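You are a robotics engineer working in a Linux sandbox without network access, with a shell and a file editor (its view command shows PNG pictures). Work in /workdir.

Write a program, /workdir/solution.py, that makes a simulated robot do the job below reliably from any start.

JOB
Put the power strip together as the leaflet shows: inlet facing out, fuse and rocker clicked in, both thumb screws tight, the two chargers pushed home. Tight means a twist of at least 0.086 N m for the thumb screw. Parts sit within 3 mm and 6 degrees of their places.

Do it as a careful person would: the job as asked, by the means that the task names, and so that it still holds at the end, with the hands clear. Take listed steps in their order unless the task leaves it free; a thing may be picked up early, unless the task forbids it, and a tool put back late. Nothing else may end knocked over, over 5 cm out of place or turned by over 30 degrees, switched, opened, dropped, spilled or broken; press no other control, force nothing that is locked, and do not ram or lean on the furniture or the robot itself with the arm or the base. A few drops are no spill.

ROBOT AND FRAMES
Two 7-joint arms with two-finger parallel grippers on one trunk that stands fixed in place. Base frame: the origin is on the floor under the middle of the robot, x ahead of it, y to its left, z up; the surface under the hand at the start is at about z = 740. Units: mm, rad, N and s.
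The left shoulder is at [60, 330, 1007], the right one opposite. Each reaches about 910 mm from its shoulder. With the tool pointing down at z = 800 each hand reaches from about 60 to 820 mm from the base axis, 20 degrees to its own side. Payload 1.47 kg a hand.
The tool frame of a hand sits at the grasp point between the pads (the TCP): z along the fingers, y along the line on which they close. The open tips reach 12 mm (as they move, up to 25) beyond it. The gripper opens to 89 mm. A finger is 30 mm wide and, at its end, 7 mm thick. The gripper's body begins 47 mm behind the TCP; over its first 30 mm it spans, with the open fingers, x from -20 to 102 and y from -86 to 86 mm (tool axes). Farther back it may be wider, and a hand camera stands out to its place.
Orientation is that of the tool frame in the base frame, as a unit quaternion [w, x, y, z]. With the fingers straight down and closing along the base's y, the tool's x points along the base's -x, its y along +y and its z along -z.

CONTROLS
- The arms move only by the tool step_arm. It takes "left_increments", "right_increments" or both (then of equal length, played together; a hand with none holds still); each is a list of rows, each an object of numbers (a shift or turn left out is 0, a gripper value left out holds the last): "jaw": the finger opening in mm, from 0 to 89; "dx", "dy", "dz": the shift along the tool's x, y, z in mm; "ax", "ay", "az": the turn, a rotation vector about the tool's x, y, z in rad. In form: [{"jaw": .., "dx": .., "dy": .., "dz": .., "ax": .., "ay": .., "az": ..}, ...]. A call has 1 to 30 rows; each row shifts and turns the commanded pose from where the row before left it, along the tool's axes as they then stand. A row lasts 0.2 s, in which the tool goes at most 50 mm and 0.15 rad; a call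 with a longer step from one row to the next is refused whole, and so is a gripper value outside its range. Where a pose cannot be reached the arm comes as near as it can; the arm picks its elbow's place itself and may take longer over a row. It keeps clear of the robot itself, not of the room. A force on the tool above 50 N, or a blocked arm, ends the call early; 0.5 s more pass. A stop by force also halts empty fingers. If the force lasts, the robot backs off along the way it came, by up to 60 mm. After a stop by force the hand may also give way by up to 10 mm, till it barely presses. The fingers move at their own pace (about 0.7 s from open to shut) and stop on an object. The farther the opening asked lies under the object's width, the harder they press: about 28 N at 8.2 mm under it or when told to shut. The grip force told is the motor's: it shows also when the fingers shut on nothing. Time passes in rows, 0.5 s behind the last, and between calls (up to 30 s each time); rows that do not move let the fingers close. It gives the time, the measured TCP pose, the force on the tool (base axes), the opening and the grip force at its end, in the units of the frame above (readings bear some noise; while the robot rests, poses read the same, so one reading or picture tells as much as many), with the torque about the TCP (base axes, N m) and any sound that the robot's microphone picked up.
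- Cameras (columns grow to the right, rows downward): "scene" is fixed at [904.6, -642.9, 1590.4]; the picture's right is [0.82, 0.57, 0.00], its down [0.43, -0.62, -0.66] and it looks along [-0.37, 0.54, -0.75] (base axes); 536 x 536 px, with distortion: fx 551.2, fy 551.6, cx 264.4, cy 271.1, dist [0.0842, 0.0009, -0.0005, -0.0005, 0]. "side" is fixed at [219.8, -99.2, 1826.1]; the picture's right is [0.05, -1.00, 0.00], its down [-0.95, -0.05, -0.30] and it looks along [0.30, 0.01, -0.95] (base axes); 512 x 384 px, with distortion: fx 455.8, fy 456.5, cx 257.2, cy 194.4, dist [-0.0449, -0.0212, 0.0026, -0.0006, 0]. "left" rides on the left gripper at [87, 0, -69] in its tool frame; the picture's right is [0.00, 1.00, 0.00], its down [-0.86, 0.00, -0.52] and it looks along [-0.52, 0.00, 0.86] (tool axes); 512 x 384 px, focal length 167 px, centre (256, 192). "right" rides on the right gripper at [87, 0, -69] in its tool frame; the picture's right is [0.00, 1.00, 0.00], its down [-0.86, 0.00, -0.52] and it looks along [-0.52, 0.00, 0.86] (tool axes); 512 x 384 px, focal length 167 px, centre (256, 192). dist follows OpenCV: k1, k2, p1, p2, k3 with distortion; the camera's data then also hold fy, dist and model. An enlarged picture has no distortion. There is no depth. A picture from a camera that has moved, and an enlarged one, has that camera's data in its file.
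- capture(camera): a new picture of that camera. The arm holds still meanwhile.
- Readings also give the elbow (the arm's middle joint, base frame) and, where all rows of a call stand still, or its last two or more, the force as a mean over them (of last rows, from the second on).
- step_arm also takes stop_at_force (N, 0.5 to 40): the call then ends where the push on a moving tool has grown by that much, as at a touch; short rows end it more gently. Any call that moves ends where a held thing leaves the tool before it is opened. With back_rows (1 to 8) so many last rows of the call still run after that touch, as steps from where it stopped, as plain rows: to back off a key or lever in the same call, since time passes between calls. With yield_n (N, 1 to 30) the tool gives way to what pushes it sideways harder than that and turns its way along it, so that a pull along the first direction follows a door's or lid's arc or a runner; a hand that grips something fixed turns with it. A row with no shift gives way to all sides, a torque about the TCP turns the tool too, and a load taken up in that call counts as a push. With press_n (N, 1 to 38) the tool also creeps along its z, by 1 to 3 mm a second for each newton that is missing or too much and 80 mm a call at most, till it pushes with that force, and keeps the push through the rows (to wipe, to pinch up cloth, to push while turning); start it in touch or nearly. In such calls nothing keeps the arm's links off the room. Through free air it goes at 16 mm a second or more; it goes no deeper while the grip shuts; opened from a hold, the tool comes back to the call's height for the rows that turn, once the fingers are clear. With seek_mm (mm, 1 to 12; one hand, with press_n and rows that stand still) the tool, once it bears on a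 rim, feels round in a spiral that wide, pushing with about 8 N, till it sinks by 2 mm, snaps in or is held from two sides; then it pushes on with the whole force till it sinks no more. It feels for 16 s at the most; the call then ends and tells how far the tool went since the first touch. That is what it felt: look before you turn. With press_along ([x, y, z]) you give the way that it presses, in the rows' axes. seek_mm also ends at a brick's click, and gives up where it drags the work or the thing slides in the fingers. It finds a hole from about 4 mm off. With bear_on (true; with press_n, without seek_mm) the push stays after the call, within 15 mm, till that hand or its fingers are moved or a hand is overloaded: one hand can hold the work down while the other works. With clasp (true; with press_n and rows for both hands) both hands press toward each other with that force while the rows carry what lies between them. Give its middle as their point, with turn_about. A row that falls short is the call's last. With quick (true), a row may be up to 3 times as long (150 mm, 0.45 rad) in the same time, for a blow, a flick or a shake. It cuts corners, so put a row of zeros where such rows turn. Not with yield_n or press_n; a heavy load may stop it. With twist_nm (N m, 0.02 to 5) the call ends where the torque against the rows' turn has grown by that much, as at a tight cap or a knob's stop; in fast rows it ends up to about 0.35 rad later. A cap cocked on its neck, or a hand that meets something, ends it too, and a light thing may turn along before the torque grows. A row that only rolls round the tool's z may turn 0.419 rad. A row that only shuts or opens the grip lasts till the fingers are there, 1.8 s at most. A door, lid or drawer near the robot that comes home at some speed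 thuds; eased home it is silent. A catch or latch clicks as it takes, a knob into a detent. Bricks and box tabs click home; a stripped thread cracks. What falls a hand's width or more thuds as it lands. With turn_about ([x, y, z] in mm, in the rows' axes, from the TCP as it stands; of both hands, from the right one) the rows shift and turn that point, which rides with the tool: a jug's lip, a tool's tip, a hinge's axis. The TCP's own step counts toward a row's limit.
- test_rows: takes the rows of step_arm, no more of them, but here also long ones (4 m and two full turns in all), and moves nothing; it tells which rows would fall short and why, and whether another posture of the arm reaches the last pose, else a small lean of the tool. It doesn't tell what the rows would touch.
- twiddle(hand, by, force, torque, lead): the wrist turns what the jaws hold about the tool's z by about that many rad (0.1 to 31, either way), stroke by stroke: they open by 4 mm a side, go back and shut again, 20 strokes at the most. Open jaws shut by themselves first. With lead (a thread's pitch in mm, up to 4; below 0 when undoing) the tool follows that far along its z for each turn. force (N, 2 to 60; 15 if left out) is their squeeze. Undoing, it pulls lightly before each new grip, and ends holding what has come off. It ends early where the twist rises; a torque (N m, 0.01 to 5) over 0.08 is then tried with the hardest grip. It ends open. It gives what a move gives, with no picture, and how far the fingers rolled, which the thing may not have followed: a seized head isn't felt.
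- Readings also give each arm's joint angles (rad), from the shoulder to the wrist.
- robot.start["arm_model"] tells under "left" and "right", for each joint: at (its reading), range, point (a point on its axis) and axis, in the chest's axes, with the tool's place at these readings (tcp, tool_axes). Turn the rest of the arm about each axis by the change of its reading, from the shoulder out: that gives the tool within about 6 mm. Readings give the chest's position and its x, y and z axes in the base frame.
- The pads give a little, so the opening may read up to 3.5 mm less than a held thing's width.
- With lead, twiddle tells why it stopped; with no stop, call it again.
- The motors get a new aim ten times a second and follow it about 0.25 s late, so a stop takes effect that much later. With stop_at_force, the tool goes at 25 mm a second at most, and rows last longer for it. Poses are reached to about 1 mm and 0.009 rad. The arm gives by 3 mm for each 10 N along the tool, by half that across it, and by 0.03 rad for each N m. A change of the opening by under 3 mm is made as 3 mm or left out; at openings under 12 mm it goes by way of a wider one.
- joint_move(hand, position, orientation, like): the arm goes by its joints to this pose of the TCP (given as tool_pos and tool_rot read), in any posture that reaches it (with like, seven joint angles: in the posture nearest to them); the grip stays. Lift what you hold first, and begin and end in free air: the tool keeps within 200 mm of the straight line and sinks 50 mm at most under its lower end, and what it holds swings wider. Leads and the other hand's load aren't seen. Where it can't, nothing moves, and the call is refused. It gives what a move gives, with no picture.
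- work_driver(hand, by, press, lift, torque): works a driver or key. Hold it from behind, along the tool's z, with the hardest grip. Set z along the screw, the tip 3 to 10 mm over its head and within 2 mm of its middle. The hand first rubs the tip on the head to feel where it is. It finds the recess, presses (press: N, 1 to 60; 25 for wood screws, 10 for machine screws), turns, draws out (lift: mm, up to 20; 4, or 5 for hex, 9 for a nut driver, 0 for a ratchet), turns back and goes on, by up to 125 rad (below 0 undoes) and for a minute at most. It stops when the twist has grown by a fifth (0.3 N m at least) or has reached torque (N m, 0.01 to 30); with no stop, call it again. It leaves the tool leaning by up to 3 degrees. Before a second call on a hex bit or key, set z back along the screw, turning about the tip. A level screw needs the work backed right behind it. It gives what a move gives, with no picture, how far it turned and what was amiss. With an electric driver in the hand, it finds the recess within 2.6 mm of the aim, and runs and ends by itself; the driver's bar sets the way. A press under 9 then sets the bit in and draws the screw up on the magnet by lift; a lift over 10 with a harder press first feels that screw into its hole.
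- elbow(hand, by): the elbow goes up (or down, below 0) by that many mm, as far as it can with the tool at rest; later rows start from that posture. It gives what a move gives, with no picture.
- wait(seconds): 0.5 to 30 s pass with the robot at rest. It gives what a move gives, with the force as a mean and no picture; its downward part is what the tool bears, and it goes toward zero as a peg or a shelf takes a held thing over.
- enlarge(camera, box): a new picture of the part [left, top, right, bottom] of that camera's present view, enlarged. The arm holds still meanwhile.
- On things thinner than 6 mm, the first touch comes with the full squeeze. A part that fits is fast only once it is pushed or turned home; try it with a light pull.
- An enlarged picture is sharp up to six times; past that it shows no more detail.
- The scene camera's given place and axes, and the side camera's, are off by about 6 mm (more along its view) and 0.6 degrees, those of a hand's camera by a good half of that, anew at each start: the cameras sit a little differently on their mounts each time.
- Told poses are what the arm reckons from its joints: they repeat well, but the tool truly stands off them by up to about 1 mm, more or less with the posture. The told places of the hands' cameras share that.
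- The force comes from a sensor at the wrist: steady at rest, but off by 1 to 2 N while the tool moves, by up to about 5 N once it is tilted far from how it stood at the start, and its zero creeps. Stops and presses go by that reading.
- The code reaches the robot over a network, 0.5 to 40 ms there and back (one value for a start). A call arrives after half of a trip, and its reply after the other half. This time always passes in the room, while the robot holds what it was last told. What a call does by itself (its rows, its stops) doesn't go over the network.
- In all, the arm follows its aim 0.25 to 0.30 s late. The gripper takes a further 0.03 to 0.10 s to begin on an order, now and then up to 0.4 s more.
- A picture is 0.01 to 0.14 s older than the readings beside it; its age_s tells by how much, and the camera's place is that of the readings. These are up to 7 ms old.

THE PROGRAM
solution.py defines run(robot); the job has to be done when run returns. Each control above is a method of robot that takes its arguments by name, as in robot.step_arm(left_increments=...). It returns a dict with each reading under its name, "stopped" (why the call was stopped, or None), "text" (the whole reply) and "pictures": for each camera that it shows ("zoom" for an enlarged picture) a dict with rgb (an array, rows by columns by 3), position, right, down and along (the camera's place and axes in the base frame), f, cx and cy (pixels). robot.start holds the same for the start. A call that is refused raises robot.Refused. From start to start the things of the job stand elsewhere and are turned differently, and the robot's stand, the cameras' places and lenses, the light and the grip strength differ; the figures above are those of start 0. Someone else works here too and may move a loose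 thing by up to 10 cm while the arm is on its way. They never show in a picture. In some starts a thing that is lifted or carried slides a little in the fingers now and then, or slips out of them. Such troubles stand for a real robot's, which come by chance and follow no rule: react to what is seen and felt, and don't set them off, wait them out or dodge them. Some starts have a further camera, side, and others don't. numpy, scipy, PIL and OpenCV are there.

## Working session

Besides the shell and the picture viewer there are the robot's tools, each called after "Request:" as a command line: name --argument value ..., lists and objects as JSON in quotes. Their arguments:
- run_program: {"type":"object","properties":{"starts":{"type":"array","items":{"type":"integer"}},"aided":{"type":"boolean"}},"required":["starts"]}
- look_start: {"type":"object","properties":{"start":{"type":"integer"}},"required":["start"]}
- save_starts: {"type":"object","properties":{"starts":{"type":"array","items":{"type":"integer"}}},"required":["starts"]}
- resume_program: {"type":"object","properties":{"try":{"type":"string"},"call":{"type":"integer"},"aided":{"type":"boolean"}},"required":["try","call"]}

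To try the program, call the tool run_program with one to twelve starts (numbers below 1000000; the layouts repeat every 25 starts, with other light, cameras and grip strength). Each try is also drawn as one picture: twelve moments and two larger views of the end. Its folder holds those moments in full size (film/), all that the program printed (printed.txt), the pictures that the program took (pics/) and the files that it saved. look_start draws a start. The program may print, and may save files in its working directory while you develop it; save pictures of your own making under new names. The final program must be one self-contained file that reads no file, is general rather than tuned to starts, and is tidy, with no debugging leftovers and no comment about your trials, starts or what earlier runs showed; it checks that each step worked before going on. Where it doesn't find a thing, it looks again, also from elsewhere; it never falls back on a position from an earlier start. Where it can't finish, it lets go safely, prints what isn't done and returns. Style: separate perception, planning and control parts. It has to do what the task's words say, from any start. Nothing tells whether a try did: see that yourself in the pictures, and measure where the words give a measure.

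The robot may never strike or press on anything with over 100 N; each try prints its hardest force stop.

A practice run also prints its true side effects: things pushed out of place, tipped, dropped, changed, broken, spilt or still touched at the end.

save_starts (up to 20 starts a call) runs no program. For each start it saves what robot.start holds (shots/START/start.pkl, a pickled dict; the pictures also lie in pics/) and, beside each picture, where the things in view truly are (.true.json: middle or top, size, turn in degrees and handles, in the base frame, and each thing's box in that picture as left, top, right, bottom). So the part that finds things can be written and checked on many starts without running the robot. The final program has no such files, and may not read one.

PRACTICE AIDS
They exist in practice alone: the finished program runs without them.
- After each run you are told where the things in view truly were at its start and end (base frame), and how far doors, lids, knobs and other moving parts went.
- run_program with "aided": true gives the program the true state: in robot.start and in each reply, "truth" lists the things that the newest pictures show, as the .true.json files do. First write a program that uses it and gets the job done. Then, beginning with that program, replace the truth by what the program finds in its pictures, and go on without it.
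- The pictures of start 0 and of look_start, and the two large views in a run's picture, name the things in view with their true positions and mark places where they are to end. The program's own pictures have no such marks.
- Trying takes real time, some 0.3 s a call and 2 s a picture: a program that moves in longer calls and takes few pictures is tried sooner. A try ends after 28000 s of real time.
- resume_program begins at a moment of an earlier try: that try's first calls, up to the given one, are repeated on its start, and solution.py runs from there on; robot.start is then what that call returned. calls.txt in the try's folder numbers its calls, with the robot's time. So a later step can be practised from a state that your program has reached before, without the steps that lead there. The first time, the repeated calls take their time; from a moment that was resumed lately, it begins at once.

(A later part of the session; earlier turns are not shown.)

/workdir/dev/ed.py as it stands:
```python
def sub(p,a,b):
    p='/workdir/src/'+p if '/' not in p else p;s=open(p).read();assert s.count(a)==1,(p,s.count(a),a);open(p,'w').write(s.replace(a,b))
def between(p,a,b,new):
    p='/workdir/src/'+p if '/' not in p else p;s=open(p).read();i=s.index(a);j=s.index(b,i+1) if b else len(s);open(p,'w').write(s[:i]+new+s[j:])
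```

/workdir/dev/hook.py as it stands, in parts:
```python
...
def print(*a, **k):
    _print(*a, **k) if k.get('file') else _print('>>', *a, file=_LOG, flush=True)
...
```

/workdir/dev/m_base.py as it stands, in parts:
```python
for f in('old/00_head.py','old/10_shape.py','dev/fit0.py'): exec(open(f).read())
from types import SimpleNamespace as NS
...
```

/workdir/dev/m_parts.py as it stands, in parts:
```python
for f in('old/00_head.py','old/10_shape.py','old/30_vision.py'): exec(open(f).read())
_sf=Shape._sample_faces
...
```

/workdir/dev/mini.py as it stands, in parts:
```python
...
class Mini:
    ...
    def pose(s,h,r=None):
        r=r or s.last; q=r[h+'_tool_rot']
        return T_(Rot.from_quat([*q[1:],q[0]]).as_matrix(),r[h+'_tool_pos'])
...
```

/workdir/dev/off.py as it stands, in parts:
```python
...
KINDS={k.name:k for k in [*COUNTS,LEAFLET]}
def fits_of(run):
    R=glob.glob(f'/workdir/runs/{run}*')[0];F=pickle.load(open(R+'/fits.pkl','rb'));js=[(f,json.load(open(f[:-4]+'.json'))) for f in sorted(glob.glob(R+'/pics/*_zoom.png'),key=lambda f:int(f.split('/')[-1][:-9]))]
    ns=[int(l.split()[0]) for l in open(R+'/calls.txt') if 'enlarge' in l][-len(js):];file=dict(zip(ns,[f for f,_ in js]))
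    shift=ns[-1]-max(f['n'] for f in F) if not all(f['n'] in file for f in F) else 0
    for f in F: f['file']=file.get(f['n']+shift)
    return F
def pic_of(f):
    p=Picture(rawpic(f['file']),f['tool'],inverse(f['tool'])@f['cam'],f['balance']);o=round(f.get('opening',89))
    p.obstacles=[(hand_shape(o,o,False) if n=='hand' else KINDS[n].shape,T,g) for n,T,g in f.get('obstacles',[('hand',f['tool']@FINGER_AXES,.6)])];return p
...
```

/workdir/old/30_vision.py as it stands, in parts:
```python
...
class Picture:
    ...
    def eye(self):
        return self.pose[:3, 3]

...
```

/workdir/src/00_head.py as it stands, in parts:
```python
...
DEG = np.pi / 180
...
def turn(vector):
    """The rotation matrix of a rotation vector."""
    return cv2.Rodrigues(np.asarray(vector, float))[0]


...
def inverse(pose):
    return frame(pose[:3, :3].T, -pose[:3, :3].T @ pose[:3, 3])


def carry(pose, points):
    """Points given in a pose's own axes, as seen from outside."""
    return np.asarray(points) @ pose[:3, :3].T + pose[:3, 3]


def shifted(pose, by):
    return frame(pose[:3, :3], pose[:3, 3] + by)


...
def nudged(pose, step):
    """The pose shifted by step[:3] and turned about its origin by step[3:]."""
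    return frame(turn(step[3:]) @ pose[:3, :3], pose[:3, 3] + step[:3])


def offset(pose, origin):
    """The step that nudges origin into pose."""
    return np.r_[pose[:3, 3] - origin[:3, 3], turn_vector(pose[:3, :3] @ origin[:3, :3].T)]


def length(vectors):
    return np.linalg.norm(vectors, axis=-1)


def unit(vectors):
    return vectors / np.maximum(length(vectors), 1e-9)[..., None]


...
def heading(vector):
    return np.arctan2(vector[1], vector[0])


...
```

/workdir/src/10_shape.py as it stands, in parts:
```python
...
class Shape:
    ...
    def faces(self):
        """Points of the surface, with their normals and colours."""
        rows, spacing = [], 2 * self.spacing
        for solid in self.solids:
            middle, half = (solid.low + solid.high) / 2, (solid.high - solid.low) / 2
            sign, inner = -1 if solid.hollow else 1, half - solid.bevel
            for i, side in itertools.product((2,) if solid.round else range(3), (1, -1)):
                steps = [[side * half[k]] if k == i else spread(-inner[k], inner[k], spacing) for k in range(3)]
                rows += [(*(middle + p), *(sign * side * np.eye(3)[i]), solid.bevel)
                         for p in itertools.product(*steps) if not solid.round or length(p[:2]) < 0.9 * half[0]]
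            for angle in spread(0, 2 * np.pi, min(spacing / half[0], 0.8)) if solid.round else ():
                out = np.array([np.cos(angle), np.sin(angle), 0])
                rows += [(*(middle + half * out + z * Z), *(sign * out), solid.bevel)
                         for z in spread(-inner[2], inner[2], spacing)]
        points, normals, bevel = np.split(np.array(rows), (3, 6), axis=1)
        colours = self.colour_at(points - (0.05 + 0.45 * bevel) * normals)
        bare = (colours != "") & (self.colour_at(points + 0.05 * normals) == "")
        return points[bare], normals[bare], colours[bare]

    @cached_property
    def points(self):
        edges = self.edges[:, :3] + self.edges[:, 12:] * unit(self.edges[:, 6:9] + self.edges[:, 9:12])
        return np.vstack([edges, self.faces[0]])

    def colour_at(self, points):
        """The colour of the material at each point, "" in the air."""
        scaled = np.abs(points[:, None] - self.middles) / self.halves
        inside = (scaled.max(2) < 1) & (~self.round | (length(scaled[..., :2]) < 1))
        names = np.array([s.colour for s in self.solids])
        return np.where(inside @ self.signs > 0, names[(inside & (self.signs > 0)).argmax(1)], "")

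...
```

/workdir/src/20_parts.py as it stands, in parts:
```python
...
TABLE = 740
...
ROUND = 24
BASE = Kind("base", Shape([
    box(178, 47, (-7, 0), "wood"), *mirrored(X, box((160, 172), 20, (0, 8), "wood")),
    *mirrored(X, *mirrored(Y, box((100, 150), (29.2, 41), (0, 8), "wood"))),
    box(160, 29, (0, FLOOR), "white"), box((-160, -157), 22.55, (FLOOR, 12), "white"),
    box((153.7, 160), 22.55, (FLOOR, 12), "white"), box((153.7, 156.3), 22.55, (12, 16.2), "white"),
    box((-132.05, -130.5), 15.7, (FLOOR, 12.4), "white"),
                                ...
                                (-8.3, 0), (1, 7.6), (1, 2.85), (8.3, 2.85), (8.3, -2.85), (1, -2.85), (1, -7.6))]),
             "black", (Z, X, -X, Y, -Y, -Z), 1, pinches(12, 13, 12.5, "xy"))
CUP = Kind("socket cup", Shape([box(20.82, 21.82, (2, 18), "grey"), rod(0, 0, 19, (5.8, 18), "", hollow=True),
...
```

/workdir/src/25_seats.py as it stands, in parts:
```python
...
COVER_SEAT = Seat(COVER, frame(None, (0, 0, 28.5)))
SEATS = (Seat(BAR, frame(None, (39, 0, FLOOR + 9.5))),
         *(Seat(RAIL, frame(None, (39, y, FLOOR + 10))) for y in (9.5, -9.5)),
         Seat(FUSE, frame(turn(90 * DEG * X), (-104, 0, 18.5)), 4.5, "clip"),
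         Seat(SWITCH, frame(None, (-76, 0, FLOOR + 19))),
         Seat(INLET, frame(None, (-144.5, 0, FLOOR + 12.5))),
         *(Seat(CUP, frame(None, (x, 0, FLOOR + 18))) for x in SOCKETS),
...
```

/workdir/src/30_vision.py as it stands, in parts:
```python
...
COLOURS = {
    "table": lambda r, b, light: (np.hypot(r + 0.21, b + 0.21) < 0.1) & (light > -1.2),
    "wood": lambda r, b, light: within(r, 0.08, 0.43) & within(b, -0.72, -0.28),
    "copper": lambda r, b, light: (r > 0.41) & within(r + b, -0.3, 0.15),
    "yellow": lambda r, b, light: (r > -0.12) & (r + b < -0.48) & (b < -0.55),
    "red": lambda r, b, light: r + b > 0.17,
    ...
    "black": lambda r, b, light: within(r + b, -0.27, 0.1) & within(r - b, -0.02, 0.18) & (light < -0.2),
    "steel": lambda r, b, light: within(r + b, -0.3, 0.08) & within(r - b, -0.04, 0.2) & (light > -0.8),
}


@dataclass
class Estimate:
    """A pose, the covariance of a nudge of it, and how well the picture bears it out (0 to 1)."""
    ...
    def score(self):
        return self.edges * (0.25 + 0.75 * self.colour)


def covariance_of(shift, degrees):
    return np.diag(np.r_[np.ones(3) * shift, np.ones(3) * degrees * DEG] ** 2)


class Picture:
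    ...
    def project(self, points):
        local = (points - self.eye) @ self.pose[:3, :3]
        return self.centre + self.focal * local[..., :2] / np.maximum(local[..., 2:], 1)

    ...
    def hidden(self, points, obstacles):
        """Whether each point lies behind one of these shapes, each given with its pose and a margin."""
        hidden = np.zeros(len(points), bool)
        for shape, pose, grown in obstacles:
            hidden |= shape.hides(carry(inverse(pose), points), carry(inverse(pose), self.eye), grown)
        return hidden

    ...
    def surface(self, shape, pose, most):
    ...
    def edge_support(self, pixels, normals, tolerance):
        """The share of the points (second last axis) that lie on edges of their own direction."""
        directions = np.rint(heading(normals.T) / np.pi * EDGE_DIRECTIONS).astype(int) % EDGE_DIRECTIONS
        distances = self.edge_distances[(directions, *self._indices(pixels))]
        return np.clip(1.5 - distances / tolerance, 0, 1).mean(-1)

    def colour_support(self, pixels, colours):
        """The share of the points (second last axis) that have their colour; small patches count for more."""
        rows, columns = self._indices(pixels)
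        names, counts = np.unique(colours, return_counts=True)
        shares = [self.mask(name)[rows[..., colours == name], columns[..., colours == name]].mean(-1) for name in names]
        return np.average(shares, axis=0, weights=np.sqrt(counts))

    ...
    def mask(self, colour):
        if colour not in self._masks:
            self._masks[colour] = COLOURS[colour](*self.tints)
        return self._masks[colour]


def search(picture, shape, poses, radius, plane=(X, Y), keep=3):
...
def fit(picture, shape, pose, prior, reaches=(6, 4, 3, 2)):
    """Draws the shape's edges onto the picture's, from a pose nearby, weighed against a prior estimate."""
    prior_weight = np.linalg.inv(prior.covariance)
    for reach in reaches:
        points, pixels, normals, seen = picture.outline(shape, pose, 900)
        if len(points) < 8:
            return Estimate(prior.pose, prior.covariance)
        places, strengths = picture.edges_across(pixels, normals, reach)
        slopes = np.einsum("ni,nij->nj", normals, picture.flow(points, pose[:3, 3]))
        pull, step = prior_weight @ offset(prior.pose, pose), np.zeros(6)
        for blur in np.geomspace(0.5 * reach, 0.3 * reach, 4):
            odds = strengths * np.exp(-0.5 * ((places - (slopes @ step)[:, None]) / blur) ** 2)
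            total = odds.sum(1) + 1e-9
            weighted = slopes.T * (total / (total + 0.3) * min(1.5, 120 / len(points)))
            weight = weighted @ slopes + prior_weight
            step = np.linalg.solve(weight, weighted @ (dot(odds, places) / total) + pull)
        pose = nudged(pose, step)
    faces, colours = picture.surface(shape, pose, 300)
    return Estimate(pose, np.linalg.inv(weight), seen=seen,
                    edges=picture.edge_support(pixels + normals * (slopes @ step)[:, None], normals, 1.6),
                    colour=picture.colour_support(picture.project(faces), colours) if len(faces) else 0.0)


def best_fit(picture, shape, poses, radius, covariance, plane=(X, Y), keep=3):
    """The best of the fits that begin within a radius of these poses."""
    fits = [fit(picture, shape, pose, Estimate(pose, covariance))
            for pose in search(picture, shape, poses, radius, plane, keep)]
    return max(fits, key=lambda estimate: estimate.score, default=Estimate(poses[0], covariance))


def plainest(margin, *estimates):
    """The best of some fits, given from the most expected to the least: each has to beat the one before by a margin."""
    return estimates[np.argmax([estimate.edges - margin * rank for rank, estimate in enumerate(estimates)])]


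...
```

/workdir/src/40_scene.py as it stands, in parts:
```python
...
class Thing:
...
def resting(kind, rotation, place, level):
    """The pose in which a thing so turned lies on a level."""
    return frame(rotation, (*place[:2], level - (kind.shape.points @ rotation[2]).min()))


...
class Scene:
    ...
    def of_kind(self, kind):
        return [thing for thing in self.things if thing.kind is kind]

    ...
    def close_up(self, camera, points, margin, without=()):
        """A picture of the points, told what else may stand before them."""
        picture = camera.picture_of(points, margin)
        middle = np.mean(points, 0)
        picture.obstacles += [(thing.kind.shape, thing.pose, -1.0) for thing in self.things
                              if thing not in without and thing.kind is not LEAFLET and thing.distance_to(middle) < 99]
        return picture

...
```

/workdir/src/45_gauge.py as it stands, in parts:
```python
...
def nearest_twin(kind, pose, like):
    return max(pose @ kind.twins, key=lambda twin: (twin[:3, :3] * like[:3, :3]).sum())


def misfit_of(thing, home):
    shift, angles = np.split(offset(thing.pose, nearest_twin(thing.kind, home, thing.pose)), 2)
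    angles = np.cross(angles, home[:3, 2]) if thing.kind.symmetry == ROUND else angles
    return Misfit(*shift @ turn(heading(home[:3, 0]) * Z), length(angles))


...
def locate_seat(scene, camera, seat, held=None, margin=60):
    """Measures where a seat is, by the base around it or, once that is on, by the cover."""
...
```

View /workdir/v/a.png

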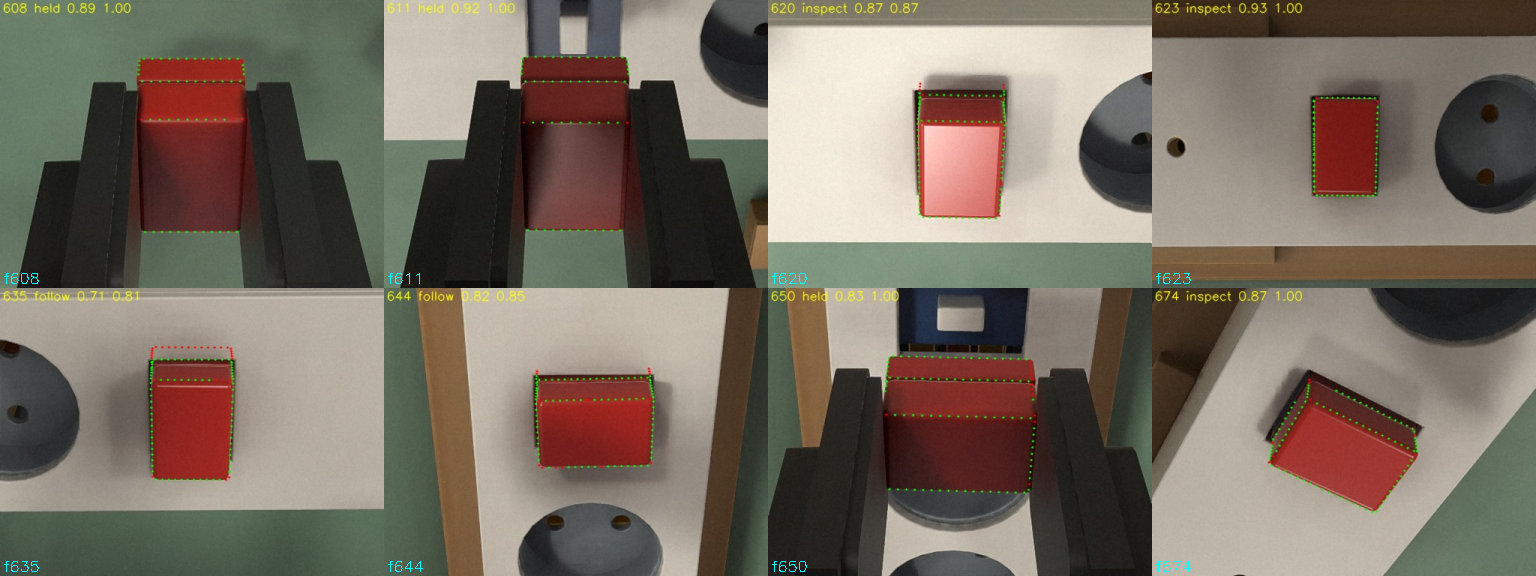

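```bash
cd /workdir && cp -r src old/src_c4 && python3 - <<'E'
exec(open('dev/ed.py').read())
# ---- print on the inlet
sub('10_shape.py','''        bare = (colours != "") & (self.colour_at(points + 0.05 * normals) == "")
        return points[bare], normals[bare], colours[bare]
''','''        bare = (colours != "") & (self.colour_at(points + 0.05 * normals) == "")
        return points[bare], normals[bare], np.where(self.printed(points), "print", colours)[bare]
''')
sub('10_shape.py','''    def colour_at(self, points):''','''    def printed(self, points):
        """Whether each point lies on the mark that is printed on the top, or on its outline."""
        if not len(self.printed_outline):
            return np.zeros(len(points), bool)
        outline = np.float32(self.printed_outline[:, :2])
        return np.array([z > self.high[2] - 0.1 and cv2.pointPolygonTest(outline, (x, y), True) > -0.1
                         for x, y, z in points], bool)

    def colour_at(self, points):''')
sub('30_vision.py','''(light > -0.8),
}''','''(light > -0.8),
    "print": lambda r, b, light: (r + b > -0.26) & (light > 0),
}
GLARE = 248''')
sub('30_vision.py','''            self._masks[colour] = COLOURS[colour](*self.tints)
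''','''            self._masks[colour] = COLOURS[colour](*self.tints)
            if colour == "white":
                self._masks[colour] |= (self.smooth.max(2) > GLARE) & (self.smooth.min(2) > 0.9 * GLARE)
''')
sub('30_vision.py','''        return self.edges * (0.25 + 0.75 * self.colour)
''','''        return self.edges * (0.25 + 0.75 * self.colour)

    @property
    def plausible(self):
        """Whether it will do for a thing that is expected there; glare and shade may take much of its colour."""
        return self.score > 0.3 or (self.edges > 0.55 and self.colour > 0.15)
''')
between('30_vision.py','''        pose = nudged(pose, step)
    faces, colours''','def best_fit','''        printed, pose = shape.printed(carry(inverse(pose), points)), nudged(pose, step)
    pixels = pixels + normals * (slopes @ step)[:, None]
    edges = picture.edge_support(pixels, normals, 1.6)
    if printed.sum() > 8:
        edges = min(edges, 1.5 * picture.edge_support(pixels[printed], normals[printed], 2.5) - 0.25)
    elif len(shape.printed_outline):
        edges *= 0.7
    faces, colours = picture.surface(shape, pose, 300)
    return Estimate(pose, np.linalg.inv(weight), edges,
                    picture.colour_support(picture.project(faces), colours) if len(faces) else 0.0, seen)


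''')
sub('30_vision.py','''    """Draws the shape's edges onto the picture's, from a pose nearby, weighed against a prior estimate."""''',
'''    """Draws the shape's edges onto the picture's, from a pose nearby, weighed against a prior estimate.

    A printed mark alone tells which way a thing faces: the fit is poor if that is amiss, and unsure if it is hidden."""''')
sub('20_parts.py','(Z, X, -X, Y, -Y, -Z), 1','(Z, -Z, X, -X, Y, -Y), 1')
E
cat > dev/t_insp.py <<'E'
# re-runs the seat gauge on the recorded inspect pictures; argv: runs
exec(open('/workdir/dev/off.py').read())
import collections
S=collections.defaultdict(list)
for run in sys.argv[1:]:
  for R in sorted(glob.glob(f'/workdir/runs/{run}*')):
    for f in fits_of(R.split('/')[-1]):
        if f['who']!='inspect' or not f['file'] or 'obstacles' not in f: continue
        K=KINDS[f['kind']];seat=next(s for s in SEATS if s.kind is K);p=pic_of(f);home=f['start'];out=[]
        for d in (0,-4*Z):
            h=shifted(home,d);e=fit_in_seat(p,seat,h,h);m=misfit_of(Thing(K,e.pose),h);out.append((e,m))
        sl=np.arccos(unit(p.eye-home[:3,3])[2])/DEG;(e,m),(e2,m2)=out
        S[K.name].append(f"{R[-4:]}#{f['n']} sl{sl:.0f} e{e.edges:.2f} {m.along:.1f},{m.across:.1f},{m.high:.1f},{m.angle/DEG:.0f}{'' if m.home() else ' NOTHOME'}{'' if m.entered(seat) else ' NOTIN'}{'' if e.plausible else ' NONE'} |{m2.high-m.high:.1f}")
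for k,v in S.items(): print(k,'; '.join(v))
E
python3 - <<'E'
exec(open('/workdir/dev/ed.py').read())
between('45_gauge.py','@dataclass\nclass Misfit','def nearest_twin','''@dataclass
class Misfit:
    """How far a part is off its seat: along the strip, across it, upward at its higher end, and by what angle."""
    along: float
    across: float
    high: float
    angle: float

    def entered(self, seat):
        return np.hypot(self.along, self.across) < 2.8 and self.high < seat.standoff + 2.8 and self.angle < 12 * DEG

    def home(self):
        return np.hypot(self.along, self.across) < 2.6 and self.high < 2.3 and self.angle < 5 * DEG


''')
between('45_gauge.py','def misfit_of','def expected_pose','''def misfit_of(thing, home):
    twin = nearest_twin(thing.kind, home, thing.pose)
    shift, angles = np.split(offset(thing.pose, twin), 2)
    along, across, high = shift @ turn(heading(home[:3, 0]) * Z)
    return Misfit(along, across, high + abs(thing.pose[2, 0] - twin[2, 0]) * thing.kind.shape.high[0],
                  length(np.cross(angles, home[:3, 2]) if thing.kind.symmetry == ROUND else angles))


''')
between('45_gauge.py','def locate_seat','def measure_held','''def locate_seat(scene, camera, seat, held=None, margin=60):
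    """Measures where a seat is, by the base around it or, once that is on, by the cover, which hides its own seat."""
    base = scene.of_kind(BASE)[0]
    if seat is COVER_SEAT:
        return base.pose @ seat.pose
    guide = next((thing for thing in scene.things if thing.seat is COVER_SEAT), base)
    on_base = np.eye(4) if guide is base else COVER_SEAT.pose
    picture = scene.close_up(camera, carry(base.pose @ seat.pose, seat.kind.shape.corners), margin,
                             [guide, held and held.thing])
    if held:
        picture.obstacles.append((held.thing.kind.shape, picture.tool @ held.pose, 1.0))
    level = resting(BASE, turn(heading(base.pose[:3, 0]) * Z), base.position, TABLE) @ on_base
    estimate = best_fit(picture, guide.kind.shape, [level], 3, covariance_of((1.5, 1.5, 0.4), (0.1, 0.1, 0.25)))
    if estimate.edges > 0.4:
        base.pose = estimate.pose @ inverse(on_base)
        for thing in scene.things:
            thing.pose = base.pose @ thing.seat.pose if thing.seated else thing.pose
    return base.pose @ seat.pose


def fit_in_seat(picture, seat, home, last_pose):
    """Fits a part as home in its seat, as standing straight but higher, and as lying anyhow there."""
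    shape, raised = seat.kind.shape, [shifted(home, up * Z) for up in np.arange(0, seat.standoff + 8, 2)]
    return plainest(0.06, best_fit(picture, shape, [home], 1, covariance_of((0.7, 0.7, 0.1), (0.1, 0.1, 2))),
                    best_fit(picture, shape, raised, 0.3, covariance_of((0.3, 0.3, 1), (0.1, 0.1, 2))),
                    best_fit(picture, shape, [*raised, last_pose], 1.5, covariance_of(0.7, 2.5), keep=4))


def inspect_seat(scene, camera, thing, seat):
    """Measures how a part lies in its seat. Gives None if it isn't made out there."""
    if not camera.faces(thing.position):
        return None
    home = locate_seat(scene, camera, seat, margin=18 if seat.finish == "clip" else 60)
    picture = scene.close_up(camera, carry(home, seat.kind.shape.corners), 14, [thing])
    estimate = fit_in_seat(picture, seat, nearest_twin(seat.kind, home, thing.pose), thing.pose)
    if not estimate.plausible or estimate.seen < 0.25:
        return None
    thing.pose, thing.score = estimate.pose, estimate.score
    return misfit_of(thing, home)


''')
E
cd /workdir; OMP_NUM_THREADS=1 python3 dev/t_insp.py 016
```

```text
earth bar 1300#134 sl31 e0.92 0.6,-0.1,0.0,0 |0.0; 1303#164 sl32 e0.94 0.1,-0.3,-0.0,0 |0.0; 1307#190 sl6 e0.85 -0.8,-0.5,4.6,0 NOTHOME NOTIN |1.5; 1316#233 sl32 e0.93 0.3,-0.1,-0.0,0 |0.0
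rail 1300#156 sl23 e0.81 -0.2,-0.3,-0.0,0 |3.7; 1300#176 sl30 e0.75 0.2,-0.2,0.0,0 |4.3; 1303#188 sl43 e0.74 0.1,-0.6,0.0,0 |6.9; 1303#209 sl43 e0.76 -0.1,-0.5,0.0,0 |3.8; 1307#210 sl22 e0.67 0.4,-0.3,-0.0,1 |4.3; 1307#231 sl13 e0.84 -0.2,-0.0,-0.0,0 |3.6; 1316#254 sl23 e0.77 -0.2,-0.3,-0.0,0 |2.9; 1316#275 sl30 e0.75 0.1,-0.2,0.0,0 |3.8
fuse 1300#217 sl49 e0.80 -0.2,-0.5,5.2,0 NOTHOME |4.0; 1300#219 sl49 e0.79 -0.2,-0.4,5.2,0 NOTHOME |4.0; 1300#230 sl31 e0.82 -0.2,-0.4,4.9,0 NOTHOME |4.0; 1300#241 sl31 e0.81 0.2,-0.0,5.4,0 NOTHOME |4.0; 1300#254 sl34 e0.64 -0.8,-0.5,0.1,0 |4.6; 1303#228 sl32 e0.78 -0.2,-0.2,5.3,0 NOTHOME |4.0; 1303#230 sl32 e0.79 -0.1,-0.2,5.2,0 NOTHOME |4.0; 1303#242 sl35 e0.73 -0.0,0.3,1.1,0 |4.0; 1307#251 sl31 e0.66 -0.2,0.0,5.3,0 NOTHOME |4.0; 1307#253 sl31 e0.68 -0.3,0.0,5.3,0 NOTHOME |4.0; 1307#265 sl33 e0.56 0.6,-0.4,0.1,0 |5.2; 1316#297 sl31 e0.66 -0.2,-0.7,5.2,0 NOTHOME |4.0; 1316#299 sl31 e0.67 -0.3,-0.7,5.2,0 NOTHOME |4.0; 1316#325 sl31 e0.61 -0.3,-0.7,5.1,0 NOTHOME |-5.1; 1316#351 sl31 e0.64 0.2,-0.4,4.6,0 NOTHOME |4.0; 1316#364 sl31 e0.65 -0.1,0.2,5.2,0 NOTHOME |4.0; 1316#377 sl34 e0.67 0.5,-0.6,0.1,0 |5.0
switch block 1300#277 sl31 e0.90 -0.4,-0.0,0.0,0 |3.4; 1303#263 sl32 e0.91 0.4,0.1,0.0,0 |3.9; 1307#284 sl31 e0.86 -0.1,-0.1,-0.0,0 |3.5; 1316#396 sl32 e0.91 -0.1,0.2,-0.0,0 |3.3
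inlet 1300#352 sl31 e-0.25 0.7,-0.1,0.1,1 NONE |-0.0; 1300#355 sl1 e-0.25 -0.0,-0.0,0.0,1 NONE |0.0; 1300#358 sl1 e-0.25 0.0,-0.1,0.0,1 NONE |-0.1; 1300#428 sl36 e0.22 -1.5,-0.1,0.0,0 NONE |5.7; 1300#431 sl1 e0.26 -0.8,-0.2,1.7,1 NONE |-1.7; 1300#434 sl1 e0.28 0.9,0.1,1.9,1 NONE |-1.9; 1303#283 sl32 e-0.25 -0.0,-0.0,0.1,0 NONE |-0.1; 1307#305 sl31 e0.78 0.4,0.0,0.0,0 |4.2; 1316#418 sl31 e0.86 -0.2,0.1,0.0,0 |3.9
socket cup 1303#306 sl33 e0.76 0.3,0.3,0.0,0 |4.0; 1303#327 sl33 e0.90 -0.1,0.2,0.1,0 |4.2; 1303#349 sl33 e0.87 -0.3,0.6,0.2,0 |4.3; 1303#425 sl10 e0.93 0.1,0.4,-0.0,0 |3.9; 1307#362 sl32 e0.82 -0.4,-0.2,-0.1,0 |3.5; 1307#385 sl44 e0.73 2.7,0.1,-0.1,0 NOTHOME |3.8; 1307#388 sl0 e0.92 0.1,0.3,0.1,0 |4.5; 1307#410 sl45 e0.77 -0.5,0.2,-0.0,0 |3.7; 1307#445 sl45 e0.77 -0.2,0.2,-0.1,0 |3.6; 1316#440 sl32 e0.74 -0.6,0.2,-0.1,0 |3.4; 1316#461 sl32 e0.88 -0.4,0.0,-0.1,0 |3.5; 1316#482 sl32 e0.87 -0.2,-0.2,-0.1,0 |3.4; 1316#504 sl32 e0.87 0.5,-0.2,-0.1,0 |3.4
cover 1303#592 sl13 e0.96 2.3,-1.0,0.3,0 |3.1; 1303#595 sl1 e0.97 3.6,-1.6,0.1,0 NOTHOME NOTIN |4.5; 1303#598 sl1 e0.96 1.1,-0.9,0.1,0 |4.6; 1307#467 sl54 e0.85 1.3,1.2,2.6,0 NOTHOME |3.9; 1307#470 sl1 e0.94 2.7,-0.4,0.2,0 NOTHOME |5.0; 1307#473 sl0 e0.95 1.8,0.1,0.1,0 |4.9; 1307#650 sl11 e0.92 1.3,0.1,0.2,0 |2.1; 1316#524 sl34 e0.95 -3.2,-1.1,-0.0,0 NOTHOME NOTIN |4.3; 1316#527 sl1 e0.95 0.2,-0.3,0.0,0 |3.3
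rocker 1303#620 sl34 e0.77 0.4,-1.2,0.0,0 |8.8; 1303#623 sl1 e0.92 0.2,0.1,7.8,1 NOTHOME NOTIN |4.0; 1303#626 sl0 e0.90 -0.5,0.4,8.1,1 NOTHOME NOTIN |3.3; 1303#661 sl32 e0.88 -1.1,0.2,2.6,0 NOTHOME |4.0; 1303#674 sl33 e0.87 -1.1,-0.6,0.3,4 |4.0; 1307#696 sl36 e0.75 -0.5,-1.0,-0.0,0 |6.4; 1307#709 sl33 e0.86 -0.3,-0.4,-0.1,1 |3.7; 1316#549 sl34 e0.85 0.3,1.3,3.5,4 NOTHOME |4.0; 1316#562 sl32 e0.84 -0.4,0.3,-0.0,3 |3.9
thumb screw 1303#705 sl20 e0.95 0.2,-0.1,5.1,0 NOTHOME |4.0; 1303#711 sl31 e0.77 -0.3,0.3,5.0,0 NOTHOME |4.0; 1303#716 sl42 e0.76 0.2,-0.5,3.2,0 NOTHOME |4.0; 1303#720 sl44 e0.90 0.4,0.2,1.1,0 |4.0; 1303#724 sl43 e0.85 -0.4,0.2,0.1,0 |4.4; 1303#728 sl32 e0.84 -0.0,-0.1,0.1,0 |5.1; 1303#814 sl21 e0.57 0.1,0.3,4.5,0 NOTHOME |4.0; 1303#820 sl31 e0.87 -0.9,0.3,5.6,0 NOTHOME |4.0; 1303#825 sl41 e0.78 0.1,-0.0,2.6,0 NOTHOME |4.0; 1303#830 sl31 e0.71 -0.0,0.0,2.3,0 NOTHOME |4.0; 1303#835 sl31 e0.80 -0.0,-0.4,3.4,0 NOTHOME |4.0; 1303#840 sl42 e0.78 -0.3,-0.9,0.1,0 |5.0; 1303#845 sl32 e0.70 -0.2,0.2,0.0,0 |4.1; 1303#850 sl31 e0.77 -0.5,-1.1,0.1,0 |6.2; 1303#855 sl42 e0.83 0.1,0.0,0.2,0 |4.8; 1303#859 sl32 e0.83 0.1,0.0,0.1,0 |5.3; 1307#762 sl21 e0.67 -0.5,-0.0,3.6,0 NOTHOME |4.0; 1307#767 sl30 e0.83 -0.3,0.4,4.8,0 NOTHOME |4.0; 1307#772 sl40 e0.83 -0.0,0.3,2.5,0 NOTHOME |4.0; 1307#776 sl41 e0.77 0.4,-0.1,0.2,0 |4.8; 1307#780 sl42 e0.82 0.6,0.5,0.1,0 |4.3; 1307#784 sl31 e0.84 0.5,0.5,0.1,0 |4.5; 1307#807 sl31 e0.75 0.2,0.3,4.0,0 NOTHOME |4.0; 1307#813 sl31 e0.86 -0.2,0.3,4.7,0 NOTHOME |4.0; 1307#818 sl41 e0.88 -0.0,0.4,2.9,0 NOTHOME |4.0; 1307#822 sl43 e0.86 0.8,0.0,0.2,0 |4.9; 1307#826 sl43 e0.88 0.6,0.4,0.1,0 |4.3; 1307#830 sl32 e0.88 0.4,0.2,0.1,0 |4.7; 1316#585 sl53 e0.81 -0.0,0.3,4.3,0 NOTHOME |4.0; 1316#588 sl30 e0.89 -0.7,-0.4,5.4,0 NOTHOME |4.0; 1316#593 sl40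 e0.85 -0.8,-0.4,3.2,0 NOTHOME |4.0; 1316#597 sl41 e0.87 0.0,0.4,0.2,0 |4.8; 1316#601 sl41 e0.78 -0.2,-0.2,0.1,0 |4.3; 1316#605 sl31 e0.71 -0.2,-0.1,0.1,0 |4.9; 1316#629 sl56 e0.75 0.2,0.3,4.3,0 NOTHOME |4.0; 1316#632 sl30 e0.86 0.2,-0.4,5.3,0 NOTHOME |4.0; 1316#637 sl40 e0.83 0.3,-0.2,2.4,0 NOTHOME |4.0; 1316#642 sl30 e0.72 0.2,0.4,2.7,0 NOTHOME |4.0; 1316#646 sl30 e0.86 -0.1,-0.4,3.4,0 NOTHOME |4.0; 1316#651 sl40 e0.80 0.2,0.2,0.2,0 |5.0; 1316#655 sl41 e0.83 0.0,-0.2,-0.0,0 |3.9; 1316#659 sl31 e0.69 0.2,0.2,0.0,0 |4.1
green charger 1303#920 sl23 e0.87 -1.1,1.1,9.0,0 NOTHOME |4.0; 1303#935 sl29 e0.81 -0.5,0.9,-0.0,0 |0.0; 1307#854 sl55 e0.77 0.4,0.2,11.5,1 NOTHOME |4.0; 1307#869 sl30 e0.82 -0.1,0.5,0.0,1 |0.1; 1316#684 sl56 e0.84 -0.1,-0.3,12.8,1 NOTHOME |4.0; 1316#697 sl28 e0.79 -0.7,0.2,0.0,0 |0.0
yellow charger 1303#963 sl12 e0.93 -0.9,1.1,4.8,2 NOTHOME |4.0; 1303#977 sl29 e0.83 -0.5,0.7,0.0,0 |-0.0; 1307#937 sl9 e0.81 -1.8,-1.5,1.7,3 |-0.7; 1307#953 sl31 e0.76 -0.8,-0.2,0.0,0 |4.4; 1316#722 sl55 e0.91 -0.9,0.5,11.6,0 NOTHOME |4.0; 1316#735 sl29 e0.80 -0.6,0.5,0.1,0 |0.0
```

```bash
cd /workdir && wc -l src/* && cat src/00_head.py src/70_arm.py
```

```text
   112 src/00_head.py
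   155 src/10_shape.py
   140 src/20_parts.py
    21 src/25_seats.py
   329 src/30_vision.py
   262 src/40_scene.py
    87 src/45_gauge.py
   144 src/50_reach.py
   235 src/60_plan.py
   116 src/70_arm.py
   274 src/80_work.py
   158 src/90_job.py
  2033 total
"""Assembles the power strip in the order of its leaflet.

Models      the shapes of the parts, the fixtures and the hand, and where each part belongs
Perception  finds things by colour in the hand cameras' pictures and fits the models to their edges
Planning    chooses hand, grip and posture, with stops on the table where one grip won't do
Control     guarded moves, and picking, seating, pressing and screwing, each with its checks

Lengths are in mm and angles in rad. A pose is a 4 x 4 matrix, in the base frame unless told otherwise.
"""
import itertools
import re
from contextlib import suppress
from dataclasses import dataclass, replace
from functools import cached_property, lru_cache

import cv2
import numpy as np
from scipy.sparse.csgraph import dijkstra
from scipy.spatial.transform import Rotation

HANDS = ("left", "right")
X, Y, Z = np.eye(3)
DEG = np.pi / 180


# ======================================================================================================================
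# Geometry
# ======================================================================================================================

def turn(vector):
    """The rotation matrix of a rotation vector."""
    return cv2.Rodrigues(np.asarray(vector, float))[0]


def turn_vector(matrix):
    return Rotation.from_matrix(matrix).as_rotvec()


def frame(rotation=None, origin=(0, 0, 0)):
    pose = np.eye(4)
    if rotation is not None:
        pose[:3, :3] = rotation
    pose[:3, 3] = origin
    return pose


def inverse(pose):
    return frame(pose[:3, :3].T, -pose[:3, :3].T @ pose[:3, 3])


def carry(pose, points):
    """Points given in a pose's own axes, as seen from outside."""
    return np.asarray(points) @ pose[:3, :3].T + pose[:3, 3]


def shifted(pose, by):
    return frame(pose[:3, :3], pose[:3, 3] + by)


def swung(pose, vector, pivot):
    """The pose turned by a rotation vector about a point."""
    rotation = turn(vector)
    return frame(rotation, pivot - rotation @ pivot) @ pose


def nudged(pose, step):
    """The pose shifted by step[:3] and turned about its origin by step[3:]."""
    return frame(turn(step[3:]) @ pose[:3, :3], pose[:3, 3] + step[:3])


def offset(pose, origin):
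    """The step that nudges origin into pose."""
    return np.r_[pose[:3, 3] - origin[:3, 3], turn_vector(pose[:3, :3] @ origin[:3, :3].T)]


def length(vectors):
    return np.linalg.norm(vectors, axis=-1)


def unit(vectors):
    return vectors / np.maximum(length(vectors), 1e-9)[..., None]


def dot(a, b):
    return (a * b).sum(-1)


def heading(vector):
    return np.arctan2(vector[1], vector[0])


def spread(low, high, spacing):
    """The middles of equal pieces, no longer than spacing, of a range."""
    count = max(1, int(np.ceil((high - low) / spacing)))
    return low + (np.arange(count) + 0.5) * (high - low) / count


def within(values, low, high):
    return (values > low) & (values < high)


def some_of(count, most):
    """Indices of a fair sample."""
    return np.random.default_rng(0).permutation(count)[:most]


def aligning(a, b):
    """The least rotation vector that takes the direction a to the direction b."""
    axis = np.cross(a, b)
    return unit(axis if length(axis) > 1e-9 else np.cross(a, X + 1e-6 * Y)) * np.arctan2(length(axis), dot(a, b))


# ======================================================================================================================
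# Control
# ======================================================================================================================

BRISK, WARY, GENTLE = 30, 5, 1.2    # mm a row
RIM = 1.8                           # a part that bears so much too high is on the rim of its seat


class Trouble(Exception):
    """A step didn't go as it should."""


class Refusal(Trouble):
    """The robot won't make a move."""


def poses_between(start, goal, stride):
    step = offset(goal, start)
    count = int(max(length(step[:3]) / stride, length(step[3:]) / 0.1)) + 1
    return [nudged(start, step * (k + 1) / count) for k in range(count)]


class Arm:
    """An arm's readings and its plain moves."""

    def __init__(self, robot, hand):
        self.robot, self.hand = robot, hand
        self.camera = Camera(robot, self)
        self._read(robot.start)
        self.aim = self.pose
        self.gripped_width = 0.0
        self.heard_click = False

    def _read(self, reply):
        rotation = Rotation.from_quat(np.roll(reply[f"{self.hand}_tool_rot"], -1)).as_matrix()
        self.pose = frame(rotation, reply[f"{self.hand}_tool_pos"])
        self.joints = np.array(reply[f"{self.hand}_joint angles"])
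        self.force = np.array(reply[f"{self.hand}_contact_force"])
        self.opening = max(reply[f"{self.hand}_grip_width"], 0)

    def _call(self, control, **arguments):
        try:
            reply = control(**arguments)
        except self.robot.Refused as refusal:
            raise Refusal(f"a move was refused: {refusal}") from None
        self._read(reply)
        self.heard_click |= bool(re.search(r"heard:.*(snap|click)", reply["text"]))
        if reply["stopped"] or "out of reach" in reply["text"]:
            self.aim = self.pose
        if self.opening < max(self.gripped_width - 5, 0.5 * self.gripped_width):
            self.gripped_width = 0.0
            raise Trouble("the part slipped from the fingers")
        return reply

    def follow(self, poses, jaw=None, **options):
        """Moves through the poses, a row for each. Tells whether it was stopped, which only options allow for."""
        for first in range(0, len(poses), 30):
            rows = []
            for pose in poses[first:first + 30]:
                step, self.aim = offset(inverse(self.aim) @ pose, np.eye(4)), pose
                rows.append(dict(zip(("dx", "dy", "dz", "ax", "ay", "az"), step.tolist())))
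            if jaw is not None:
                rows[0]["jaw"] = float(min(jaw, WIDEST))
            reply = self._call(self.robot.step_arm, **{f"{self.hand}_increments": rows}, **options)
            if reply["stopped"] and options:
                return True
            if reply["stopped"] or ("out of reach" in reply["text"] and length((pose - self.pose)[:3, 3]) > 2):
                raise Trouble(f"a move fell short: {reply['stopped'] or 'out of reach'}")
        return False

    def move(self, goal, stride=BRISK):
        self.follow(poses_between(self.aim, goal, stride))

    def feel(self, goal, stride=GENTLE, force=3.5):
        """Moves toward a pose till it touches something. Tells whether it did."""
        return self.follow(poses_between(self.aim, goal, stride), stop_at_force=force)

    def move_warily(self, goal):
        if self.feel(goal, WARY, 5):
            raise Trouble("the hand met something on its way down")

    def press(self, force):
        """Pushes straight down, and gives way to the sideways force that the last push left."""
        relieved = shifted(self.aim, np.clip(0.2 * self.force, -2, 2) * (X + Y))
        self.follow([relieved] * 3, press_n=force, press_along=(-self.aim[2, :3]).tolist())
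        self.aim = self.pose

    def seek(self):
        """Feels round for the hole whose rim the held part bears on."""
        self.follow([self.aim] * 2, press_n=8, seek_mm=3, press_along=(-self.aim[2, :3]).tolist())
        self.aim = self.pose

    def set_jaw(self, opening):
        self.gripped_width = 0.0
        if abs(opening - self.opening) > 1:
            self.follow([self.aim] * int(2 + abs(opening - self.opening) / 25), jaw=opening)

    def swing(self, joints):
        """Goes to a posture by the joints, in pieces over which the tool keeps close to a straight line."""
        tools = arm_at(self.hand, np.linspace(self.joints, joints, 9))[0]
        places = tools[:, :3, 3]
        if (length(places - np.linspace(places[0], places[-1], 9)).max() > 120
                or places[:, 2].min() < places[[0, -1], 2].min() - 30):
            self.swing((self.joints + joints) / 2)
            return self.swing(joints)
        reply = self._call(self.robot.joint_move, hand=self.hand, position=places[-1].tolist(), like=joints.tolist(),
                           orientation=np.roll(Rotation.from_matrix(tools[-1, :3, :3]).as_quat(), 1).tolist())
        if reply["stopped"]:
            raise Trouble(f"the arm was stopped on its way: {reply['stopped']}")
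        self.aim = tools[-1]

    def twiddle(self, angle, lead, torque):
        """Turns what is between the fingers. Tells whether the twist rose to the torque."""
        reply = self._call(self.robot.twiddle, hand=self.hand, by=angle, force=15, torque=torque, lead=lead)
        self.aim = self.pose
        return "torque asked" in (reply["stopped"] or "")
```

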